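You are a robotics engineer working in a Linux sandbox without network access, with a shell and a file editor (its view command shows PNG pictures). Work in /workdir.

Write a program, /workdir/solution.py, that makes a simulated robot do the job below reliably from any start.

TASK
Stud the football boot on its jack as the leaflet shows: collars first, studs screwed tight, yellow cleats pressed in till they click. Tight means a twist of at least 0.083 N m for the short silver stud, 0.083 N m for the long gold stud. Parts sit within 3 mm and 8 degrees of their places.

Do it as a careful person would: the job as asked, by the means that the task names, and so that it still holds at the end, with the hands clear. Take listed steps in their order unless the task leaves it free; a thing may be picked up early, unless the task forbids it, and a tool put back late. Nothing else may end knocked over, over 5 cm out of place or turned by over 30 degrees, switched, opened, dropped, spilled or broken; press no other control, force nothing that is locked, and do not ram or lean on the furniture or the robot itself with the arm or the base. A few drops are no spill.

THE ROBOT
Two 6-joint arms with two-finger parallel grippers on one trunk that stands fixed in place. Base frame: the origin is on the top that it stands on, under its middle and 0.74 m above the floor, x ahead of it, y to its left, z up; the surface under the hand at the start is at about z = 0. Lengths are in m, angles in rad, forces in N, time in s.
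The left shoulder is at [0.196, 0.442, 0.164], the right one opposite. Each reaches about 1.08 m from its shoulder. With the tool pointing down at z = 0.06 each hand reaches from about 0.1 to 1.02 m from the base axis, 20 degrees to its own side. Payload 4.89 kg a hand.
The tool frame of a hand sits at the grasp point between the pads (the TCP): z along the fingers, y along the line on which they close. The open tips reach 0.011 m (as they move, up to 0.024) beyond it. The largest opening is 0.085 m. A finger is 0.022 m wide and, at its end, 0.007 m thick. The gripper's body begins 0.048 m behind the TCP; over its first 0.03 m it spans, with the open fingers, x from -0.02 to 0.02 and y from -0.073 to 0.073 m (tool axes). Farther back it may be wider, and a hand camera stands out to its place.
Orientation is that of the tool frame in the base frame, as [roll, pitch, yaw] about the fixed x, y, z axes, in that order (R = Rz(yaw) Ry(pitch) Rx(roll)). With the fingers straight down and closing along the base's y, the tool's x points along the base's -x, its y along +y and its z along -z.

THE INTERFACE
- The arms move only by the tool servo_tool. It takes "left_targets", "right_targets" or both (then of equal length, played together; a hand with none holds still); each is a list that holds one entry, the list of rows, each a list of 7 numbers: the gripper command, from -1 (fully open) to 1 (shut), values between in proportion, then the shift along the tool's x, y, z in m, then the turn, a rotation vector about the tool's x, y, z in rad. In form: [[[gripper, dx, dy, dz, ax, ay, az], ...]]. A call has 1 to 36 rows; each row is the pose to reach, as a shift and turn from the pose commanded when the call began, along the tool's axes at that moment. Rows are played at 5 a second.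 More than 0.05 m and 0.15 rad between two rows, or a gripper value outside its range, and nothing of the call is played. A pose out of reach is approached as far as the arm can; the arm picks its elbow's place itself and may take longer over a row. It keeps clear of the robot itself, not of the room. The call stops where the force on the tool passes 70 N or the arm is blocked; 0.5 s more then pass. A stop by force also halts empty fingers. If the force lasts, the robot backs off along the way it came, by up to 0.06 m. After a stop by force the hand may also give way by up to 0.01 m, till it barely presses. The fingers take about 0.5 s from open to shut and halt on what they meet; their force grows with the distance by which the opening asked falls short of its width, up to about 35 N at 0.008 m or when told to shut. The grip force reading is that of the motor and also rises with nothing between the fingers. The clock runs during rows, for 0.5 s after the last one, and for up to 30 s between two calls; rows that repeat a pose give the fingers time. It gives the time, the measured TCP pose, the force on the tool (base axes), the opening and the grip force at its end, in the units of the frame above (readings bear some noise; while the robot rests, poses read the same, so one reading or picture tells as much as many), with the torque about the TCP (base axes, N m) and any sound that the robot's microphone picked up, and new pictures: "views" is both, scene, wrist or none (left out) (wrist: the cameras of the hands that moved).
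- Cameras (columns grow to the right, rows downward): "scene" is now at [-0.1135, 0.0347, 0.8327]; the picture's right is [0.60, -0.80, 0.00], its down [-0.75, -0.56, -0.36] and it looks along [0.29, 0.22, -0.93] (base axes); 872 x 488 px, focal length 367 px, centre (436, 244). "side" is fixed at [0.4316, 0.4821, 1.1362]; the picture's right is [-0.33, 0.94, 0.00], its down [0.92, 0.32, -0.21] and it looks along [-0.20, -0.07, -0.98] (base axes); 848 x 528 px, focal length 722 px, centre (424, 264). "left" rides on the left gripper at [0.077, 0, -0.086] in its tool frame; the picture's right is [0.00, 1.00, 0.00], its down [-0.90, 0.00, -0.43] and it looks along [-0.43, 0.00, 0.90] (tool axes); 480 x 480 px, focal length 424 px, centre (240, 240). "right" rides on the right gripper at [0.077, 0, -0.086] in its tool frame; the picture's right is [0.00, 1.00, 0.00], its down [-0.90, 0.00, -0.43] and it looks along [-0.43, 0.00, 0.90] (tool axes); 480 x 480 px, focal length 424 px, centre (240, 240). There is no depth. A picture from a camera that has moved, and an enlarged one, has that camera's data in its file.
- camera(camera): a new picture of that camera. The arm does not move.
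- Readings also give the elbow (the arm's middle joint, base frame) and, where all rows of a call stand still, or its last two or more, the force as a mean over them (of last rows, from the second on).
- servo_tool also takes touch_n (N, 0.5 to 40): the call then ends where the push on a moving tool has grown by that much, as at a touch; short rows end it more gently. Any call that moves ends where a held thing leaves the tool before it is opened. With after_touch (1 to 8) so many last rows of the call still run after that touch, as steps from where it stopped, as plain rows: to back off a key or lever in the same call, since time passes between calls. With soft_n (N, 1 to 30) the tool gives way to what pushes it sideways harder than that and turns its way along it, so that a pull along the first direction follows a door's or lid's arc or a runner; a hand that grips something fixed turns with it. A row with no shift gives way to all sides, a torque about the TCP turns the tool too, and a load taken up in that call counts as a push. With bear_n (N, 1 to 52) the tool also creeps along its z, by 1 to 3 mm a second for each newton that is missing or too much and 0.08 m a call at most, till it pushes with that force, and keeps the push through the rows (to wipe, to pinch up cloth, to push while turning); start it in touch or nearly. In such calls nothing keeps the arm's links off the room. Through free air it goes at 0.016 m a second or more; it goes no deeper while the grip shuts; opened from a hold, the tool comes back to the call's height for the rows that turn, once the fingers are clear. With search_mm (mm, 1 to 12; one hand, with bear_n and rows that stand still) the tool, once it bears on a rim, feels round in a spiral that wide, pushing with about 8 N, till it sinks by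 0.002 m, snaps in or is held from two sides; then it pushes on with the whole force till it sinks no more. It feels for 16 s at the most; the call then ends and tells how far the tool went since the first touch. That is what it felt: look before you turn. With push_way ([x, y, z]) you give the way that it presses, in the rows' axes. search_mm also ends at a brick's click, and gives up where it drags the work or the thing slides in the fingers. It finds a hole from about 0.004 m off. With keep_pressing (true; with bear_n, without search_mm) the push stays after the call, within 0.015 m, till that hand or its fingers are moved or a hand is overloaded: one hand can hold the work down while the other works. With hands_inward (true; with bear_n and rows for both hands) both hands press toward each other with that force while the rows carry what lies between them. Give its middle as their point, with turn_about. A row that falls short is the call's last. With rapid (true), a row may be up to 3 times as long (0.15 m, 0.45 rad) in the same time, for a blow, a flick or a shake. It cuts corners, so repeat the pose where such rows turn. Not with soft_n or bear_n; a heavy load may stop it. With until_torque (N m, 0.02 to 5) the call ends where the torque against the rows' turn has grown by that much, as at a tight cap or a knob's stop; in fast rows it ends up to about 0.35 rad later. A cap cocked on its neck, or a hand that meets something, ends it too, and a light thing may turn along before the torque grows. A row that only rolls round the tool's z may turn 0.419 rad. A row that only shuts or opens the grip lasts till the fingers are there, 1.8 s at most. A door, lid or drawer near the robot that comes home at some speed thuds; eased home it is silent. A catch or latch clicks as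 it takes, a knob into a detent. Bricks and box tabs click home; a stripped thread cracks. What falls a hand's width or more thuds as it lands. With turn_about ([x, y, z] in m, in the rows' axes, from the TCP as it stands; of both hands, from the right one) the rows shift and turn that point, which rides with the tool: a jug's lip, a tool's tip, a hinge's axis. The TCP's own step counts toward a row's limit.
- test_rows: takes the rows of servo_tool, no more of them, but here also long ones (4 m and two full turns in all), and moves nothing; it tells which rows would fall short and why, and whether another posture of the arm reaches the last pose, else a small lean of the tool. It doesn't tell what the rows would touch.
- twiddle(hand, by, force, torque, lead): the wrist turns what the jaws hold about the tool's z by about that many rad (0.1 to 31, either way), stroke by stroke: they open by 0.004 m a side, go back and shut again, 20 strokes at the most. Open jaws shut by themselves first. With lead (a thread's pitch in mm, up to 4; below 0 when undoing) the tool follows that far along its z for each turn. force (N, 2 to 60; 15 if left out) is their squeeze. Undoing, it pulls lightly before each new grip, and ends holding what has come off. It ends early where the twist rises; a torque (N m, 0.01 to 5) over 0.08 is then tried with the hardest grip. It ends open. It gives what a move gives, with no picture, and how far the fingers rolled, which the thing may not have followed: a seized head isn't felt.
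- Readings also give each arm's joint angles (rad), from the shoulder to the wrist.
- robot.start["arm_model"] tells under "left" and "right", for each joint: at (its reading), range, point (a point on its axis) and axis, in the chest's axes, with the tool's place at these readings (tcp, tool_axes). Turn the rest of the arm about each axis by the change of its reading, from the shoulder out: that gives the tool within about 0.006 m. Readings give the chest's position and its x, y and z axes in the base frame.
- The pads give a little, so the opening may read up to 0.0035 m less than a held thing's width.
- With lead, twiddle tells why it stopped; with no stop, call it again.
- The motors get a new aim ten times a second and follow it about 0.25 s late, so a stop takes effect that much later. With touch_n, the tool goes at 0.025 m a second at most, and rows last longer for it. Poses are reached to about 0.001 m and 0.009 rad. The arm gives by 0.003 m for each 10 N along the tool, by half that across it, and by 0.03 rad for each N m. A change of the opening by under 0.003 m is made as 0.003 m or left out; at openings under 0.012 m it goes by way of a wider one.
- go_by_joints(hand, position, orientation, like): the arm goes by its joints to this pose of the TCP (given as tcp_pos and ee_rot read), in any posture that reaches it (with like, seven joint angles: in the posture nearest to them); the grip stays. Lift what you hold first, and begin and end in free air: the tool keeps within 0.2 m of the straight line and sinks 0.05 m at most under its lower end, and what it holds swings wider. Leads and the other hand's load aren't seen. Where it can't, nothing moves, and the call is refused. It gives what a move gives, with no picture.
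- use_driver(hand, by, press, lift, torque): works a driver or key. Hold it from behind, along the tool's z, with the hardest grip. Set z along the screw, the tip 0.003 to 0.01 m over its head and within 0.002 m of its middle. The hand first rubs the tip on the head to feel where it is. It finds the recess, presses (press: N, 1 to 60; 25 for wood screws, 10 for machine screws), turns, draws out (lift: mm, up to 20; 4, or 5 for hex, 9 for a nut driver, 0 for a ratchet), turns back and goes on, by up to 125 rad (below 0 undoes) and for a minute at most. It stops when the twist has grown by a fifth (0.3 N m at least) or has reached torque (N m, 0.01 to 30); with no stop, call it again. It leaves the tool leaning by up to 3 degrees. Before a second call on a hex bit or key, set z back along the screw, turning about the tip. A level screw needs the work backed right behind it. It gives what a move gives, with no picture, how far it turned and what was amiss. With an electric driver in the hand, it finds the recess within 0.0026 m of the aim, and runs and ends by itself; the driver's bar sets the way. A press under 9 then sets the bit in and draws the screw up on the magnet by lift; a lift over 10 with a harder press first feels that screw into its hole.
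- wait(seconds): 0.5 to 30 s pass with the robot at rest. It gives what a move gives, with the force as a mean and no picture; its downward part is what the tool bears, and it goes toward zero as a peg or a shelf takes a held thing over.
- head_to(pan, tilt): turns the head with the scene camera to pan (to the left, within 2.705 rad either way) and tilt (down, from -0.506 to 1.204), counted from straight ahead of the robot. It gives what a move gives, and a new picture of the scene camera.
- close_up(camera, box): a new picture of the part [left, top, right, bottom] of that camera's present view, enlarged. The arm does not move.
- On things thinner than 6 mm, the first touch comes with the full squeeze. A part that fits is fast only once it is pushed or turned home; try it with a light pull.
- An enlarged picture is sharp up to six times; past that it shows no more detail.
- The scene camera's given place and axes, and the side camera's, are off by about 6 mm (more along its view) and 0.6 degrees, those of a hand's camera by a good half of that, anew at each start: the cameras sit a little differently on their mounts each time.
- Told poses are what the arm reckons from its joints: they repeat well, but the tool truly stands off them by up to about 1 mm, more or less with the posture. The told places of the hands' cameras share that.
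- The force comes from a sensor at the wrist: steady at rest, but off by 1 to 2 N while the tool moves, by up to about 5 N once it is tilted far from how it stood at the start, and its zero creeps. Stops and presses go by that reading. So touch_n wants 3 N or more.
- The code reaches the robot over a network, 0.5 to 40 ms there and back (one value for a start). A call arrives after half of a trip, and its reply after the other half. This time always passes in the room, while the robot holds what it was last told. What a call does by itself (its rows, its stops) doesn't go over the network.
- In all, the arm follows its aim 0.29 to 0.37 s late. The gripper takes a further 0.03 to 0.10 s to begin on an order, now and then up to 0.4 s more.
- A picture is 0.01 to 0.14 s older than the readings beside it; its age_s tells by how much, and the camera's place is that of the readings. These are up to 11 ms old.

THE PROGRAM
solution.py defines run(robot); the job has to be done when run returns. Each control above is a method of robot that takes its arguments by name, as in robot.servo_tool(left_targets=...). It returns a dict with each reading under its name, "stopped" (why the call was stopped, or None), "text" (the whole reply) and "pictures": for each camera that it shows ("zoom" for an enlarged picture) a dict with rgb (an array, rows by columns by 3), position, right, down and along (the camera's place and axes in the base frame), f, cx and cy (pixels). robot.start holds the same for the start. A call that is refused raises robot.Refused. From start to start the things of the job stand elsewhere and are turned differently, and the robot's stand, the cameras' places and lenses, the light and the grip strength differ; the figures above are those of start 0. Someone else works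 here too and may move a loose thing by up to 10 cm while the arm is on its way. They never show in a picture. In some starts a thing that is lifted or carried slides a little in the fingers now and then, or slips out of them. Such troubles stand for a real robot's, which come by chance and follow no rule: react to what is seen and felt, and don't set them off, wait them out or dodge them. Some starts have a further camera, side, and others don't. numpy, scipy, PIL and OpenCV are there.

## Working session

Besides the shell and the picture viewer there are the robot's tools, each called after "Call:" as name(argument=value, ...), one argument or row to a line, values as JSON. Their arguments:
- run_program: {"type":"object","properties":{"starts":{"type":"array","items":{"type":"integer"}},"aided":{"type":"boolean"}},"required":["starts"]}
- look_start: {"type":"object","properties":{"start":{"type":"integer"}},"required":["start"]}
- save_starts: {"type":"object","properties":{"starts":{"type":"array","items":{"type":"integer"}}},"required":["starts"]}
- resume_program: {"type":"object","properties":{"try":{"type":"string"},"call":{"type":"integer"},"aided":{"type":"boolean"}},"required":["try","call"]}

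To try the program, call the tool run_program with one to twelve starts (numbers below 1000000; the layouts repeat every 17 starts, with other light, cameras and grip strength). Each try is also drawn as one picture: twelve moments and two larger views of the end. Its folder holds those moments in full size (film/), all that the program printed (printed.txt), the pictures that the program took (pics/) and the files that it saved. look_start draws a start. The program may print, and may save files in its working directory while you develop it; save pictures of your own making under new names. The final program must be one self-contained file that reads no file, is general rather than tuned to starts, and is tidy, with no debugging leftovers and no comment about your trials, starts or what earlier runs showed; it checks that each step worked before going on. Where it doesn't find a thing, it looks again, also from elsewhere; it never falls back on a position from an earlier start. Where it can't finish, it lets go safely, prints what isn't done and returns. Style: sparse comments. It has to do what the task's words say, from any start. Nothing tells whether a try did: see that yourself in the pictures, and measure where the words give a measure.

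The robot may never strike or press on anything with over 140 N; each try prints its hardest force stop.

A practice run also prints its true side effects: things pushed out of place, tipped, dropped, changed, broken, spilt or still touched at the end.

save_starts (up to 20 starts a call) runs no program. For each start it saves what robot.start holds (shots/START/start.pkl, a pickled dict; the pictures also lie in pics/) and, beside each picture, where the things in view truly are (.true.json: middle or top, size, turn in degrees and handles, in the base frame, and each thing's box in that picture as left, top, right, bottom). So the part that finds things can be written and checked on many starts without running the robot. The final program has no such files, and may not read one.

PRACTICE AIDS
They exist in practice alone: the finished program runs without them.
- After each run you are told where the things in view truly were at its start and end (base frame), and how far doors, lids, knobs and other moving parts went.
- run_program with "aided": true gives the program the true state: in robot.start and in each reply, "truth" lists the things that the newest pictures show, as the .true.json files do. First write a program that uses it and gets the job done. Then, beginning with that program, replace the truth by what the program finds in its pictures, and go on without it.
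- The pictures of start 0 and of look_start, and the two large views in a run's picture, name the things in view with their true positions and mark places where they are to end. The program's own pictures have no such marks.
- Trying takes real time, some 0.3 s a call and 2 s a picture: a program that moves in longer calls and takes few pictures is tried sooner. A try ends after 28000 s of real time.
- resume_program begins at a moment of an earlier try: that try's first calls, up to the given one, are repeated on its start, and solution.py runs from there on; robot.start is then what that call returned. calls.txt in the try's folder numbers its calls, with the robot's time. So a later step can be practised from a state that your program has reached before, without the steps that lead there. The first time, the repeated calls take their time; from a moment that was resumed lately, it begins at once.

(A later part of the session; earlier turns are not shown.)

```bash
cd /workdir; echo == 24; grep -v STATE runs/024_start24/notes.txt | sed -n '/fit long gold/,$p' | grep -v tight | head -48 | cut -c1-110; echo == 29; grep -E "TROUBLE|^[0-9]+ ---|found s" runs/024_start29/notes.txt | cut -c1-100 | head -36;  echo == 31; grep -E "TROUBLE|^[0-9]+ --- y|found y" runs/024_start31/notes.txt | cut -c1-100 | head -12
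```

```text
== 24
1000 === fit long gold stud False
1003 recheck long go [82.,25.,10.,59.,100.] [-0.6,0.4,0.] 0.11
1007 pick right cost 2.47 tilt 0.00 w 12.99 12.80 [0.2,0.3,0.4]
1010 hold 0.79 [0.1,0.,0.1] [-0.5,1.3,1.5] 12.80
1010 seat 0.94 [0.5,-0.2,-0.2]
1010 recheck red col [88.,26.,69.,42.,100.] [0.3,0.1,0.] 1.68
1018   set [0.3,0.1,5.] 7.11
1020   set [0.4,0.6,4.9] 6.71
1105 screwed [120.] 37.72 -100.00 230.00
1107 === fit long gold stud False
1110 recheck long go [83.,22.,11.,60.,100.] [0.1,-0.1,0.] 0.07
1114 pick right cost 2.73 tilt 0.00 w 12.99 12.80 [0.2,0.1,0.5]
1118 hold 0.79 [-0.1,-0.1,-0.1] [0.1,0.4,0.8] 12.80
1118 seat 0.94 [1.1,-0.,-0.5]
1118 recheck red col [87.,25.,71.,42.,100.] [0.5,-0.3,-0.] 3.34
1125   set [0.3,0.6,5.9] 7.12
1127   set [-0.1,-0.2,5.6] 7.42
1131 TROUBLE no room to turn a stud
1133 === fit long gold stud True
1135 recheck long go [84.,28.,14.,63.,100.] [2.8,0.3,0.] 6.87
1135 TROUBLE a long gold stud is not where it should be
1150 resync 1.84
1179 resync 1.29
1234 TROUBLE a long gold stud was not found
1330 TROUBLE a long gold stud was not found
1433 TROUBLE a long gold stud was not found
1473 resync 1.24
1523 TROUBLE a long gold stud was not found
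1625 TROUBLE a long gold stud was not found
== 29
74 found short s [442.4,-170.2,6.5] lean 90.00 False
82 found short s [393.6,182.,6.5] lean 90.00 False
105 found short s [89.7,-201.6,6.5] lean 90.00 False
107 found short s [42.7,-95.,6.5] lean 90.00 False
107 --- long gold stud [519.6,-92.9,6.5] direct 0
125 --- yellow cleat [451.,-122.5,4.3] relay 0
140 --- yellow cleat [229.3,-111.2,20.3] direct 0
156 TROUBLE a yellow cleat is not where it should be
158 --- short silver stud [442.4,-170.2,6.5] relay 0
173 found short s [229.5,-111.9,22.5] lean 90.00 False
173 --- short silver stud [229.5,-111.9,22.5] direct 0
190 --- yellow cleat [373.7,37.4,4.3] relay 0
205 --- yellow cleat [226.8,-152.9,20.3] direct 0
221 --- long gold stud [376.6,95.,6.5] relay 0
236 --- long gold stud [314.9,-68.6,22.5] direct 0
253 --- short silver stud [393.6,182.,6.5] relay 0
262 TROUBLE stopped in row 11 (right hand): the held thing left the tool; the commanded pose is now 
267 found short s [382.9,161.7,6.5] lean 90.00 False
267 --- short silver stud [89.7,-201.6,6.5] relay 0
282 found short s [229.6,-155.1,22.5] lean 90.00 False
282 --- short silver stud [229.6,-155.1,22.5] direct 0
298 --- short silver stud [42.7,-95.,6.5] relay 0
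312 found short s [357.8,-25.9,22.5] lean 90.00 False
312 --- short silver stud [357.8,-25.9,22.5] direct 0
329 --- yellow cleat [354.3,-72.9,20.3] relay 0
344 --- yellow cleat [358.2,-25.4,20.3] direct 0
364 --- short silver stud [382.9,161.7,6.5] relay 0
379 found short s [144.6,110.5,6.5] lean 90.00 False
379 --- short silver stud [144.6,110.5,6.5] direct 0
388 TROUBLE stopped in row 8 (left hand): the held thing left the tool; the commanded pose is now th
393 found short s [212.4,37.5,6.5] lean 90.00 False
393 --- short silver stud [212.4,37.5,6.5] relay 0
402 TROUBLE stopped in row 10 (left hand): the held thing left the tool; the commanded pose is now t
413 --- red collar [295.2,440.9,19.5] direct 0
430 --- red collar [295.6,340.9,19.5] direct 0
447 --- red collar [235.1,341.1,19.5] direct 0
== 31
79 found yellow  [371.4,140.3,4.3] lean 90.00 False
83 found yellow  [407.,13.,4.3] lean 90.00 False
200 --- yellow cleat [371.4,140.3,4.3] relay 0
200 TROUBLE a yellow cleat is out of reach
202 found yellow  [371.7,140.5,4.3] lean 90.00 False
233 --- yellow cleat [407.,13.,4.3] relay 0
249 found yellow  [360.6,-25.8,20.3] lean 90.00 False
249 --- yellow cleat [360.6,-25.8,20.3] direct 0
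297 --- yellow cleat [371.7,140.5,4.3] relay 0
297 TROUBLE a yellow cleat is out of reach
299 found yellow  [371.4,140.2,4.3] lean 90.00 False
299 --- yellow cleat [371.4,140.2,4.3] relay 0
```

```bash
cd /workdir && wc -l lib/*.py && cat mk.py ed.py && cat lib/a_geom.py lib/b_view.py
```

```text
   134 lib/a_geom.py
   249 lib/b_view.py
    92 lib/c_parts.py
   196 lib/d_space.py
    47 lib/e_fixtures.py
   180 lib/f_hand.py
   146 lib/g_survey.py
   123 lib/h_bench.py
    77 lib/i_plans.py
   151 lib/j_moves.py
   193 lib/k_carry.py
   146 lib/l_fit.py
   139 lib/m_job.py
    34 lib/x_boot.py
    54 lib/x_dev.py
    84 lib/x_e1.py
    54 lib/x_hand0.py
    46 lib/x_mast.py
    28 lib/x_s2.py
    96 lib/x_s3.py
    27 lib/x_survey.py
     9 lib/x_t1.py
  2305 total
import sys,glob,types
def lib(*names):
    src=''.join(open(f).read() for f in sorted(glob.glob('/workdir/lib/[a-w]_*.py')) if not names or f.split('/')[-1][0] in names)
    return src
if __name__=='__main__':
    src=lib()+''.join(open('/workdir/lib/'+f).read() for f in sys.argv[1:])
    open('/workdir/solution.py','w').write(src); compile(src,'s','exec'); print(len(src.split('\n')),'lines')
def sub(p,a,b):
    s=open('/workdir/lib/'+p).read(); assert s.count(a)>=1,(p,a); open('/workdir/lib/'+p,'w').write(s.replace(a,b))
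"""Studs a football boot: collars, studs screwed tight, cleats pressed in."""
import itertools
from collections import namedtuple
from contextlib import suppress

import cv2
import numpy as np
from scipy import fft, ndimage
from scipy.spatial import ConvexHull, cKDTree
from scipy.spatial.transform import Rotation

MM = 0.001
DEG = np.pi / 180
X, Y, Z = np.eye(3)
norm = np.linalg.norm


class Trouble(Exception):
    pass


# ---------------------------------------------------------------- geometry

def turn(vector):
    return Rotation.from_rotvec(np.array(vector, float)).as_matrix()


def turn_of(R):
    return Rotation.from_matrix(R).as_rotvec()


def unit(v):
    return v / norm(v, axis=-1, keepdims=True)


def pose(p=(0, 0, 0), R=np.eye(3)):
    T = np.eye(4)
    T[:3, :3], T[:3, 3] = R, p
    return T


def inverse(T):
    return pose(-T[:3, :3].T @ T[:3, 3], T[:3, :3].T)


def apply(T, points):
    return points @ T[:3, :3].T + T[:3, 3]


def shifted(T, v):
    return pose(T[:3, 3] + v, T[:3, :3])


def between(A, B, t):
    w = turn_of(A[:3, :3].T @ B[:3, :3])
    return pose(A[:3, 3] + t * (B[:3, 3] - A[:3, 3]), A[:3, :3] @ turn(t * w))


def gap(A, B):
    """Distance and angle between two poses."""
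    cosine = ((A * B)[..., :3, :3].sum((-2, -1)) - 1) / 2
    return norm((A - B)[..., :3, 3], axis=-1), np.arccos(np.clip(cosine, -1, 1))


def down(yaw=0.0, tilt=0.0):
    """Tool pointing down; a positive tilt raises the side with the camera."""
    return turn(yaw * Z) @ np.diag([-1.0, 1, -1]) @ turn(tilt * Y)


def upright(T):
    """The nearest attitude with the tool straight down."""
    return turn(np.cross(T[:3, 2], -Z)) @ T[:3, :3]


def rolled(T, angles):
    return [T @ pose(R=turn(angle * Z)) for angle in angles]


# -------------------------------------------------------------- kinematics

SHOULDER = np.array([0.06, -0.42, 0.164])
UPPER, FORE, SIDE, WRIST, TOOL = 0.425, 0.392, 0.134, 0.1, 0.242
JOINT_LOW = np.array([-2.9, -1.6, 0.25, -1.1, 0.35, -3.0])
JOINT_HIGH = np.array([2.9, 1.9, 2.77, 4.7, 2.8, 3.0])
MIRROR = {'right': np.ones(4), 'left': np.array([1.0, -1, 1, 1])}


def mirrored(name, T):
    return T * np.outer(MIRROR[name], MIRROR[name])


def forward(name, q):
    """Tool poses and the chain of joint centres for joint angles (n, 6)."""
    a0, a1, a2, a3, a4, a5 = q.T[:, :, None]
    out = np.cos(a0) * X + np.sin(a0) * Y
    side = np.cross(Z, out)

    def along(a):
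        return np.sin(a) * out + np.cos(a) * Z

    elbow = SHOULDER + UPPER * along(a1)
    first = elbow + FORE * along(a1 + a2)
    v = along(a1 + a2 - a3 + np.pi / 2)
    second = first + SIDE * side
    third = second + WRIST * v
    z = np.sin(a4) * along(a1 + a2 - a3 + np.pi) + np.cos(a4) * side
    x = -v * np.cos(a5) - np.cross(z, v) * np.sin(a5)
    T = np.tile(np.eye(4), (len(q), 1, 1))
    T[:, :3] = np.stack([x, np.cross(z, x), z, third + TOOL * z], 2)
    chain = [SHOULDER + 0.136 * side, elbow + 0.136 * side, elbow, first, second, third, third + 0.1 * z]
    return mirrored(name, T), np.stack(chain, 1) * MIRROR[name][:3]


def joints(name, T):
    """Joint angles for tool poses (n, 4, 4), elbow up; NaN where out of reach."""
    T = mirrored(name, np.asarray(T))
    x, z = T[:, :3, 0], T[:, :3, 2]
    third = T[:, :3, 3] - TOOL * z - SHOULDER
    with np.errstate(invalid='ignore'):
        a0 = np.arctan2(third[:, 1], third[:, 0]) - np.arcsin(SIDE / norm(third[:, :2], axis=1))
        out = np.cos(a0)[:, None] * X + np.sin(a0)[:, None] * Y
        a4 = np.arccos((z * np.cross(Z, out)).sum(1))
        pitch = np.arctan2((z * out).sum(1), z[:, 2]) % (2 * np.pi) - np.pi / 2
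        v = np.sin(pitch)[:, None] * out + np.cos(pitch)[:, None] * Z
        s, t = ((third - WRIST * v) * out).sum(1), (third - WRIST * v)[:, 2]
        a2 = np.arccos((s * s + t * t - UPPER ** 2 - FORE ** 2) / (2 * UPPER * FORE))
    a1 = np.arctan2(s, t) - np.arctan2(FORE * np.sin(a2), UPPER + FORE * np.cos(a2))
    a5 = np.arctan2(-(x * np.cross(z, v)).sum(1), -(x * v).sum(1))
    return np.stack([a0, a1, a2, a1 + a2 - pitch + np.pi / 2, a4, a5], 1)


def joint_room(q):
    """Distance to the nearest joint limit; negative where out of reach."""
    return np.nan_to_num(np.minimum(q - JOINT_LOW, JOINT_HIGH - q).min(1), nan=-1.0)


# ---------------------------------------------------------------- pictures

class View:
    """A picture, the pose of its camera (x right, y down, z along) and the blocks that hide things from it."""

    def __init__(self, rgb, T, f, centre, screens=()):
        self.rgb, self.T, self.f, self.centre, self.screens = rgb, T, f, np.array(centre, float), list(screens)
        self.eye = T[:3, 3]
        self._slopes = None

    def depth(self, points):
        return (points - self.eye) @ self.T[:3, 2]

    def project(self, points):
        local = (points - self.eye) @ self.T[:3, :3]
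        return self.centre + self.f * local[..., :2] / np.maximum(local[..., 2:], MM)

    def ray(self, uv):
        flat = (np.asarray(uv, float) - self.centre) / self.f
        return flat @ self.T[:3, :2].T + self.T[:3, 2]

    def on_level(self, uv, z):
        ray = self.ray(uv)
        return self.eye + ray * (z - self.eye[2]) / ray[..., 2:]

    def sees(self, points, border=2, screens=()):
        uv = self.project(points)
        seen = ((uv >= border) & (uv < np.array(self.rgb.shape[1::-1]) - 1 - border)).all(-1)
        points = points + 2 * MM * unit(self.eye - points)
        for block in (*self.screens, *screens):
            if seen.any():
                seen[seen] = ~block.hides(points[seen], self.eye)
        return seen

    def colours(self, points):
        return sample(self.rgb, self.project(points)).astype(float)

    def around(self, point, radius, pixel):
        """The part of the picture round a point, rescaled to so many metres a pixel there."""
        f = self.depth(point) / pixel
        k, half = f / self.f, int(radius / pixel)
        shift = half - k * self.project(point)
        rgb = cv2.GaussianBlur(self.rgb, (0, 0), 0.4 / k) if k < 0.9 else self.rgb
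        rgb = cv2.warpAffine(rgb, np.c_[k * np.eye(2), shift], (2 * half, 2 * half),
                             flags=cv2.INTER_CUBIC, borderMode=cv2.BORDER_REPLICATE)
        return View(rgb, self.T, f, k * self.centre + shift, self.screens)

    def slopes(self):
        if self._slopes is None:
            self._slopes = gradients(self.rgb)
        return self._slopes


def tones(rgb, blur=1.0):
    """Log brightness, redness and yellowness."""
    mix = np.float32([[0.3, 0.5, 0.2], [0.7, -0.7, 0], [0.3, 0.3, -0.6]])
    return np.log(cv2.GaussianBlur(rgb.astype(np.float32), (0, 0), blur) + 20) @ mix.T


def gradients(rgb):
    image = tones(rgb)
    return [cv2.Sobel(image, -1, *d, scale=1 / 8) for d in ((1, 0), (0, 1))]


def sample(image, uv):
    uv = np.asarray(uv, np.float32)
    grid = uv.reshape(-1, uv.shape[-2] if uv.ndim > 2 else 1, 2)
    values = cv2.remap(image, grid, None, cv2.INTER_LINEAR, borderMode=cv2.BORDER_REPLICATE)
    return values.reshape(uv.shape[:-1] + image.shape[2:])


def edge_strength(across, along, signed):
    """0 to 1: how clearly the gradients show an edge that runs the expected way."""
    a, b = (across ** 2).sum(-1), (along ** 2).sum(-1)
    size = np.sqrt(a) * (a / (a + 3 * b + 1e-9))
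    if signed:
        size = size * (across[..., 0] > 0)
    return size / (size + 0.015)


# ------------------------------------------------------------------ shapes

def ring(radius, z, n=24):
    a = np.arange(n) * 2 * np.pi / n
    return np.c_[radius * np.cos(a), radius * np.sin(a), np.full(n, z)]


def oblong(length, width, z):
    return np.array([(i * length / 2, j * width / 2, z) for i, j in ((1, 1), (-1, 1), (-1, -1), (1, -1))])


def dots(a, b, step):
    n = max(1, round(norm(b - a) / step))
    return [np.r_[a + (b - a) * (i + 0.5) / n, unit(b - a)] for i in range(n)]


class Outline:
    """Lines (corners in mm) seen from above; a signed one is darker on its left."""

    def __init__(self, lines, step=0.7, signed=True, closed=True):
        rows = np.array([d for line in lines for a, b in zip(line, [*line[1:], *line[:closed]])
                         for d in dots(np.array(a, float), np.array(b, float), step)])
        self.points, self.tangents, self.signed = rows[:, :3] * MM, rows[:, 3:], signed

    def edges(self, eye):
        return self.points, self.tangents


class Solid:
    """A union of convex pieces (corners in mm), with further rims drawn on its faces."""
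    signed = False

    def __init__(self, pieces, rims=(), step=0.7):
        hulls = [ConvexHull(np.vstack(piece)) for piece in pieces]
        self.planes = [np.unique(h.equations.round(5), axis=0) * [1, 1, 1, MM] for h in hulls]
        self.corners = np.vstack([h.points[h.vertices] for h in hulls]) * MM
        rows = []
        for hull in hulls:
            for i, j in zip(np.repeat(range(hull.nsimplex), 3), hull.neighbors.ravel()):
                n, m = hull.equations[[i, j], :3]
                if i < j and n @ m < 0.9999:
                    a, b = hull.points[np.intersect1d(*hull.simplices[[i, j]])]
                    rows += [np.r_[d, n, m, n @ m < 0.92] for d in dots(a, b, step)]
        for rim, n in rims:
            rows += [np.r_[d, n, n, 1] for a, b in zip(rim, np.roll(rim, 1, 0)) for d in dots(a, b, step)]
        rows = np.array(rows)
        self.points, self.tangents = rows[:, :3] * MM, rows[:, 3:6]
        self.normals, self.sharp = rows[:, 6:12].reshape(-1, 2, 3), rows[:, 12] > 0

    def hides(self, points, eye):
        hidden = np.zeros(len(points), bool)
        for planes in self.planes:
            start = points @ planes[:, :3].T + planes[:, 3] + 0.05 * MM
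            rate = (eye - points) @ planes[:, :3].T + 1e-12
            t = -start / rate
            hidden |= np.where(rate < 0, t, 0).max(1).clip(0) < np.where(rate > 0, t, 1).min(1)
        return hidden

    def edges(self, eye):
        facing = (np.einsum('nkc,nc->nk', self.normals, eye - self.points) > 0).sum(1)
        chosen = np.flatnonzero((facing == 1) | (facing == 2) & self.sharp)
        chosen = chosen[~self.hides(self.points[chosen], eye)]
        return self.points[chosen], self.tangents[chosen]


def drawn(shape, T, view):
    """The shape's visible edge points: in space, in the picture, their normals there and weights."""
    points, tangents = shape.edges(apply(inverse(T), view.eye))
    points, tangents = apply(T, points), tangents @ T[:3, :3].T
    uv = view.project(points)
    run = view.project(points + MM * tangents) - uv
    seen = view.sees(points)
    normal = unit(run[seen] + 1e-9) @ np.array([[0, 1], [-1, 0]])
    return points[seen], uv[seen], normal, norm(run[seen], axis=1) * view.depth(points[seen]) / view.f / MM


def profile(view, uv, normal, offsets, signed):
    spots = uv[:, None] + offsets[:, None] * normal[:, None]
    du, dv = (sample(s, spots) for s in view.slopes())
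    nu, nv = normal.T[:, :, None, None]
    return edge_strength(du * nu + dv * nv, dv * nu - du * nv, signed)


def match(shape, T, view):
    """0 to 1: how much of the shape's outline the picture shows at this pose."""
    _, uv, normal, weight = drawn(shape, T, view)
    if len(uv) < 8:
        return 0.0
    return np.average(profile(view, uv, normal, np.array([-0.5, 0.5]), shape.signed).max(1), weights=weight)


def evidence(shape, T, view):
    """Like match, but counts for more the longer the outline that it explains."""
    return (match(shape, T, view) - 0.4) * drawn(shape, T, view)[3].sum()


def refine(sights, T, spread, axes=np.eye(3), reaches=(4, 3, 2, 2)):
    """Moves a pose till the edges of each (shape, view) lie on those in the picture.

    spread: how far the pose may be off, along and about the given axes."""
    spread, moved = np.maximum(spread, 1e-9), np.zeros(6)
    for reach in reaches:
        offsets, rows = np.arange(-reach, reach + 0.1, 0.5), []
        for shape, view in sights:
            points, uv, normal, weight = drawn(shape, T, view)
            if len(uv) < 4:
                continue
            strength = profile(view, uv, normal, offsets, shape.signed)
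            k = (strength * (1 - 0.25 * (offsets / reach) ** 2))[:, 1:-1].argmax(1) + 1
            raw = strength / (1 - strength)
            low, peak, high = (raw[np.arange(len(k)), k + d] for d in (-1, 0, 1))
            found = offsets[k] + np.clip(0.25 * (high - low) / np.maximum(2 * peak - low - high, 1e-6), -0.5, 0.5)
            pull = np.c_[normal, -(normal * (uv - view.centre)).sum(1) / view.f] @ view.T[:3, :3].T @ axes
            pull *= view.f / view.depth(points)[:, None]
            rows.append(np.c_[pull, np.cross((points - T[:3, 3]) @ axes, pull), found,
                              weight * (peak / (1 + peak)) ** 2])
        if not rows:
            break
        rows = np.vstack(rows)
        J, found, step = rows[:, :6] * spread, rows[:, 6], np.zeros(6)
        for _ in range(4):
            weight = rows[:, 7] / (1 + ((found - J @ step) / (0.3 * reach)) ** 2)
            step = np.linalg.solve(J.T * weight @ J + np.eye(6), J.T * weight @ found - moved)
        moved += step
        step = step * spread
        T = pose(T[:3, 3] + axes @ step[:3], turn(axes @ step[3:]) @ T[:3, :3])
    return T


def search(shape, poses, view, reach, keep=3):
    """Tries each pose at all shifts of up to reach pixels; gives the best as (score, pose, pixel shift)."""
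    du, dv = view.slopes()
    ways = 24 if shape.signed else 12
    maps = []
    for a in np.arange(ways) * np.pi / 12:
        c, s = np.float32([np.cos(a), np.sin(a)])
        strength = edge_strength(du * c + dv * s, dv * c - du * s, shape.signed)
        maps.append(np.pad(cv2.GaussianBlur(strength, (0, 0), 0.8), reach))
    windows = np.lib.stride_tricks.sliding_window_view(np.array(maps), (2 * reach + 1,) * 2, (1, 2))
    results = []
    for T in poses:
        _, uv, normal, weight = drawn(shape, T, view)
        if len(uv) < 8:
            continue
        way = np.rint(np.arctan2(normal[:, 1], normal[:, 0]) * 12 / np.pi).astype(int) % ways
        u, v = np.rint(uv).astype(int).T
        score = np.tensordot(np.float32(weight), windows[way, v, u], 1) - 0.25 * weight.sum()
        best = np.unravel_index(score.argmax(), score.shape)
        results.append((float(score[best]), T, np.array(best[::-1]) - reach))
    return sorted(results, key=lambda r: -r[0])[:keep]


def slid(T, view, shift):
    """The pose moved on its level so that it shifts by so many pixels in the picture."""
    return pose(view.on_level(view.project(T[:3, 3]) + shift, T[2, 3]), T[:3, :3])


def locate(shape, poses, view, reach, spread):
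    """The best fit within reach of any of these poses, as (match, pose)."""
    near = view.around(poses[0][:3, 3], 0.024 + reach, 0.3 * MM)
    fits = [refine([(shape, near)], slid(T, near, shift), spread, reaches=(3, 2, 6, 4, 3, 2))
            for _, T, shift in search(shape, poses, near, int(reach / (0.3 * MM)))]
    if not fits:
        return 0.0, poses[0]
    T = max(fits, key=lambda fit: evidence(shape, fit, near))
    T = refine([(shape, view.around(T[:3, 3], 0.024, 0.15 * MM))], T, np.multiply(spread, 0.5), reaches=(3, 2, 2))
    return match(shape, T, near), T
```

```bash
cd /workdir && cat lib/c_parts.py lib/d_space.py
```

```text
# ------------------------------------------------------------------- parts
# Each part's frame has z up as it sits on the boot, and its origin on the face it sits on.

class Kind:
    """rests: its attitudes on a flat top; stages: the leans by which it is turned the right way up;
    jaws: the lines on which it is held true; core: the stretch of its axis for the pads to cover;
    depth: how far it reaches into or over its seat."""

    def __init__(self, name, count, shape, rests, stages, jaws, core, depth):
        self.name, self.count, self.shape, self.core, self.depth = name, count, shape, np.array(core) * MM, depth * MM
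        self.stages = [turn(lean * DEG * X) for lean in stages]
        self.rests = [turn(yaw * DEG * Z) @ turn(tilt * DEG) for tilt, step in rests for yaw in range(0, 360, step)]
        self.jaws = ring(1, 0, jaws)
        self.spread = [2 * MM, 2 * MM, 0, *[0.2 * (len(stages) > 1)] * 2, 0.1]
        self.middle = (shape.corners.min(0) + shape.corners.max(0)) / 2

    def laid(self, R, point):
        """Its pose in this attitude on a top, with its middle over the point."""
        return pose(point - R @ self.middle * [1, 1, 0] - (self.shape.corners @ R[2]).min() * Z, R)


def stud(name, count, length, core):
    shape = Solid([[ring(7.5, 0, 6), ring(7.5, length, 6)],
                   [ring(6.2, length), ring(5.4, length + 2.3), ring(1.9, length + 3.4)],
                   [ring(2.3, 0, 16), ring(2.3, -9.1, 16), ring(1.5, -10.6, 16)]])
    return Kind(name, count, shape, [(90 * X, 8), (0 * X, 70), (180 * X, 70)], [90], 12, core, 10.6)


SILVER = stud('short silver stud', 4, 8, (5.5, 7.5))
GOLD = stud('long gold stud', 2, 13, (8, 12))
CLEAT = Kind('yellow cleat', 2, Solid([[oblong(20, 8.5, 0), oblong(19.4, 7.4, 8), oblong(14, 3, 12)],
                                       [oblong(12, 3.8, 0), oblong(12, 3.8, -3.9), oblong(9.6, 2.1, -5.7)]]),
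             [(90 * X, 8), (90 * Y, 10), (0 * X, 16), (180 * X, 16)], [90], 4, (7, 8), 5.7)
COLLAR = Kind('red collar', 6, Solid([[ring(9.8, 0), ring(8.15, 7)]], rims=[(ring(5, 7), Z), (ring(5, 0), -Z)]),
              [(0 * X, 360), (180 * X, 360), (30 * X, 20), (103 * X, 12)], [30, 103], 24, (4.5, 7), 4.1)
KINDS, STUDS = (COLLAR, SILVER, GOLD, CLEAT), (SILVER, GOLD)


class Part:
    def __init__(self, kind, T, seat=None):
        self.kind, self.T, self.seat = kind, T, seat

    def middle(self):
        return apply(self.T, self.kind.middle)

    def stages(self):
        return [R for R in self.kind.stages if R[2, 2] > self.T[2, 2] + 0.3]

    def block(self):
        return Block(self.kind.shape.corners, self.T)

    def shows(self, view):
        """Whether a picture has the part's outline and colour at its pose."""
        view, shape, centre = view.around(self.middle(), 0.02, 0.3 * MM), self.kind.shape, apply(self.T, 4 * MM * Z)
        points = shape.edges(apply(inverse(self.T), view.eye))[0]
        points = apply(self.T, points[points[:, 2] > -0.1 * MM])
        seen = view.sees(points)
        if seen.mean() < 0.5:
            return False
        colours = sample(tones(view.rgb), view.project(centre + 0.75 * (points[seen] - centre)))
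        red, yellow = np.median(colours[:, 1]), np.quantile(colours[:, 2], 0.8)
        least, coloured = {COLLAR: (0.72, red > 0.15), CLEAT: (0.7, yellow > 0.05 and red < 0.22),
                           GOLD: (0.66, yellow > 0.2 and red < 0.25), SILVER: (0.53, yellow < 0.2 and red < 0.12)}[self.kind]
        fit = match(shape, self.T, view)
        beside = np.mean([match(shape, shifted(self.T, step), view) for step in ring(1.5 * MM, 0, 5)])
        self.stat = (fit, fit - beside, red, yellow, seen.mean())  # DEV
        return coloured and fit > max(0.78 if self.T[2, 2] < -0.9 else least, beside + 0.09)

    def like_stud(self, view):
        """Whether a picture shows what tells a loose stud from a bolt, a peg or a knot in the wood."""
        return self.T[2, 2] < -0.9 or (self.cornered if self.T[2, 2] > 0.9 else self.threaded)(view)

    def cornered(self, view):
        """Whether a picture shows the six corners round the dome."""
        top = self.kind.shape.corners[norm(self.kind.shape.corners[:, :2], axis=1) > 7 * MM, 2].max()
        grey = np.log(view.colours(apply(self.T, ring(6.9 * MM, top, 72))) + 20).mean(1).reshape(6, 12)
        flats = grey[:, 5:8].mean(1)
        return abs(np.median(grey[:, [11, 0, 1]].mean(1) - (flats + np.roll(flats, 1)) / 2)) > 0.28

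    def threaded(self, view):
        """Whether a picture shows ribs all along the shank, and not beside it."""
        axis = self.T[:3, 2]
        side = unit(np.cross(axis, view.eye - self.T[:3, 3]))
        along, ribs = np.arange(-9, -1.25, 0.1)[:, None] * axis + 2 * np.cross(side, axis), []
        for offset in (0, -5, 5):
            points = self.T[:3, 3] + (along + (offset + np.linspace(-1.2, 1.2, 5))[:, None, None] * side) * MM
            grey = np.log(view.colours(points).mean(-1) + 20)
            fine = ndimage.gaussian_filter1d(grey, 1) - ndimage.gaussian_filter1d(grey, 4)
            ribs.append(abs(np.diff(fine))[:, :76].reshape(5, 4, 19).mean((0, 2)).min())
        return ribs[0] > 0.006 + 1.3 * min(ribs[1:])


# --------------------------------------------------------------- obstacles

WAYS = unit(np.array([d for d in itertools.product(range(-2, 3), repeat=3) if np.gcd.reduce(d) == 1], float))
FAR = 0.03


class Block:
    """A convex obstacle: the hull of some corners, grown by a margin."""

    def __init__(self, corners, T=np.eye(4), margin=0.0):
        hull = ConvexHull(corners)
        corners = apply(T, hull.points[hull.vertices])
        normals = np.unique(np.vstack([WAYS, hull.equations[:, :3]]).round(4), axis=0) @ T[:3, :3].T
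        self.normals, self.offsets = np.float32(normals.T), np.float32((corners @ normals.T).max(0) + margin)
        self.low, self.high = corners.min(0) - margin, corners.max(0) + margin

    def distance(self, points):
        return (np.float32(points) @ self.normals - self.offsets).max(-1)

    def hides(self, points, eye):
        hidden, rays, middle = np.zeros(len(points), bool), points - eye, (self.low + self.high) / 2 - eye
        share = (rays @ middle / (rays * rays).sum(1)).clip(0, 1)
        near = norm(share[:, None] * rays - middle, axis=1) < norm(self.high - self.low) / 2
        start, end = np.float32(points[near]) @ self.normals - self.offsets, np.float32(eye) @ self.normals - self.offsets
        t, entering = start / (start - end + np.float32(1e-12)), end < start
        hidden[near] = np.where(entering, t, 0).max(1).clip(0) < np.where(entering, 1, t).min(1).clip(None, 1)
        return hidden


class Heap(Block):
    """An obstacle from some points down to the bench."""

    def __init__(self, points, margin):
        super().__init__(np.vstack([points, points * [1, 1, 0]]), margin=margin)
        self.points = points


def box(x, y, z):
    return np.array(list(itertools.product(x, y, z)), float) * MM


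def drum(radius, low, high, n=12):
    return np.vstack([ring(radius, low, n), ring(radius, high, n)]) * MM


def rod(a, b, radius):
    return Block(np.vstack([end + radius * WAYS[::3] for end in (a, b)]), margin=0.1 * radius)


def room(blocks, balls):
    """For each set of balls (n, m, 4): its least clearance, and how crowded it is."""
    least, crowding = np.full(len(balls), FAR), np.zeros(len(balls))
    points, radii = balls[..., :3], balls[..., 3]
    low, high = points - radii[..., None] - FAR, points + radii[..., None] + FAR
    lowest, highest = low.min((0, 1)), high.max((0, 1))
    for block in blocks:
        if (lowest > block.high).any() or (highest < block.low).any():
            continue
        near = ((low < block.high) & (high > block.low)).all(-1)
        clear = np.full(near.shape, FAR)
        clear[near] = block.distance(points[near]) - radii[near]
        least = np.minimum(least, clear.min(1))
        for group in (clear[:, :PAD_BALLS], clear[:, PAD_BALLS:]):
            crowding += np.exp(-group.min(1).clip(0) / (4 * MM))
    return least, crowding


def tip_of(width):
    """How far the fingertips reach beyond the TCP at this opening."""
    return np.sqrt(0.057 ** 2 - (width / 2 - 0.0054) ** 2) - 0.0326


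def finger_blocks(T, width):
    w, tip = width / 2 / MM, tip_of(width) / MM
    pad = box((-11, 11), (w + 0.3, w + 7), (tip - 38, tip - 0.5))
    rest = np.vstack([box((-7.5, 7.5), (w + 7, w + 13.5), [tip - 6]), box((-12, 12), (w, w + 32), [tip - 42]),
                      box((-18, 18), (w - 12, w + 45), [tip - 75])])
    return [Block(corners * (1, side, 1), T) for corners in (pad, rest) for side in (1, -1)]


def arm_blocks(name, T, margin=0.0):
    chain = forward(name, np.nan_to_num(joints(name, [T])))[1][0]
    links = ((0, 0.07), (1, 0.075), (2, 0.055), (3, 0.055), (4, 0.055))
    shoulder = rod(chain[0], SHOULDER * MIRROR[name][:3], 0.08 + margin)
    return [shoulder, *[rod(chain[i], chain[i + 1], r + margin) for i, r in links]]


def idle_blocks(name, T):
    return arm_blocks(name, T, 0.025) + [Block(box((-60, 110), (-80, 80), (-240, 25)), T, 0.025)]


PAD_BALLS = 40


def gripper_balls(width):
    """The gripper as balls (x, y, z, radius) in the tool frame, the pads first."""
    w, tip = width / 2 / MM, tip_of(width) / MM
    pad = [(x, w + y, tip, 0) for x in (-11, 0, 11) for y in (0, 7)] + [(x, w + 3.5, tip - 8, 0) for x in (-11, 11)]
    pad += [(x, w + 3.5, tip - z, 3.8) for x in (-7.2, 0, 7.2) for z in (3.8, 12, 22, 32)]
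    side = [(x, w + 13.5, tip - 6, 0.5) for x in (-7.5, 7.5)]
    side += [(0, w + 6 + 18 * t, tip - 14 - 35 * t, 8.5) for t in np.linspace(0, 1, 5)]
    side += [(0, (w + 24) * (1 - t) + (56 + 0.2 * w) * t, -26 - 42 * t, 11) for t in np.linspace(0.2, 1, 5)]
    side += [(x, (w + 6) * (1 - t) + 12 * t, tip - 64 - 20 * t, 12) for x in (-8, 8) for t in (0, 1)]
    side += [(0, 27, -78, 22), (-46, 8, -90, 12), (-46, 8, -112, 12), (-55, 17, -80, 2), (18, 17, -106, 16),
             (-18, 17, -106, 16)]
    middle = [(0, 0, -76, 24), (81, 0, -98, 26), (50, 0, -112, 20), (0, 0, -120, 40), (0, 0, -150, 42)]
    flip = np.array([1, -1, 1, 1])
    return np.vstack([pad, pad * flip, side, side * flip, middle]) * MM


# Link, place along it and radius: four balls for the wrist, nine for the arm and two for the shoulder.
LINK_BALLS = [(5, 0.6, 48), (5, 0, 62), (4, 0.5, 50), (4, 0, 62), (3, 0.5, 50), (3, 0, 62), (2, 0.75, 50), (2, 0.5, 50),
              (2, 0.25, 55), (1, 1, 70), (1, 0, 75), (0, 0.75, 65), (0, 0.5, 70), (0, 0.25, 72), (0, 0, 97)]


def arm_balls(name, q, tool):
    """The tool's balls and the arm's, in the base frame, for joint angles (n, 6)."""
    T, chain = forward(name, np.nan_to_num(q))
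    link, share, radius = np.array(LINK_BALLS).T
    link = link.astype(int)
    centres = np.concatenate([tool[:, :3] @ T[:, :3, :3].transpose(0, 2, 1) + T[:, None, :3, 3],
                              chain[:, link] + share[:, None] * (chain[:, link + 1] - chain[:, link])], 1)
    radii = np.broadcast_to(np.r_[tool[:, 3], radius * MM], centres.shape[:2])
    return np.dstack([centres, radii])


TABLE = Block(box((-900, 1500), (-1500, 1500), (-500, 0)))
TRUNK = [Block(drum(52, 0, 80)), Block(box((-140, 78), (-25, 25), (80, 108))),
         rod(np.array([0, 0, 0.1]), np.array([-0.08, 0, 0.85]), 0.03),
         *[Block(drum(80, 0, 235), pose(SHOULDER * MIRROR[name][:3] * [1, 1, 0])) for name in MIRROR]]


def arm_room(name, poses, tool, blocks):
    """Least clearance (negative where out of reach) and crowding of an arm at these tool poses."""
    q = joints(name, poses)
    balls = arm_balls(name, q, tool)
    least, crowding = room(blocks, balls[:, :-2])
    bulk, links = balls[:, np.flatnonzero(tool[:, 3] > 8 * MM), None], balls[:, None, -11:]
    own = (norm(bulk[..., :3] - links[..., :3], axis=-1) - bulk[..., 3] - links[..., 3]).min((1, 2)) + 5 * MM
    free = joint_room(q)
    return (np.where(free > 0, np.minimum(least, own), -1.0),
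            crowding + np.exp(-free.clip(0) / 0.05) + np.exp(-own.clip(0) / 0.01))


def line(A, B, step=0.04, angle=0.13):
    d, a = gap(A, B)
    n = max(1, int(np.ceil(max(d / step, a / angle))))
    return [between(A, B, (i + 1) / n) for i in range(n)]


def swing(name, A, B):
    """Poses from A to B with the joints moving evenly."""
    q = joints(name, [A, B])
    if np.isnan(q).any():
        return line(A, B)
    fine = forward(name, np.linspace(*q, 21))[0]
    d, a = np.max([gap(*pair) for pair in zip(fine, fine[1:])], 0)
    return [*forward(name, np.linspace(*q, int(20 * max(d / 0.044, a / 0.135)) + 2))[0][1:-1], B]


def back(T, distance):
    return T @ pose((0, 0, -distance))


def route(name, start, goal, tool, blocks):
    """A free way out from the start, across, and in to the goal. None if there is none."""
    def slack(poses, ends):
        """0 or more where the room is ample, -1 where it is the least that will do."""
        ample = np.min([c + 0.15 * gap(np.array(poses), end)[0] for end, c in ends], 0).clip(None, 0.02)
        return ((arm_room(name, poses, tool, blocks)[0] - ample) / (0.8 * ample.clip(0) + 2 * MM)).min()

    def exits(T, end):
        found = [(0.0, [T])]
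        for distance, height in itertools.product((0, 0.03, 0.06, 0.11), (0, 0.1, 0.2, 0.3, 0.42)):
            B = back(T, distance)
            if height > B[2, 3] + 0.03 or distance > height:
                up = shifted(B, max(height - B[2, 3], 0) * Z)
                poses = [T, *line(T, B, 0.02), *line(B, up)]
                found.append((slack(poses, [end]), poses))
        return [way for way in found if way[0] > -1]

    ends = list(zip((start, goal), arm_room(name, [start, goal], tool, blocks)[0].clip(-0.1)))
    pairs = [(len(a) + len(b) + gap(a[-1], b[-1])[0] / 0.04, min(s, t), a, b)
             for s, a in exits(start, ends[0]) for t, b in exits(goal, ends[1])]
    best = (-1, None)
    for _, free, a, b in sorted(pairs, key=lambda pair: pair[0]):
        for across in (swing(name, a[-1], b[-1]), line(a[-1], b[-1])) if free > best[0] else ():
            halves = [between(P, Q, 0.5) for P, Q in zip([a[-1], *across], across)]
            least = min(free, slack(across + halves, ends))
            if least > best[0] and not (abs(np.diff(joints(name, [a[-1], *across]), axis=0)) > 0.4).any():
                best = (least, [*a[1:], *across, *b[-2::-1]])
            if best[0] > -0.2:
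                return best[1]
    return best[1]
```

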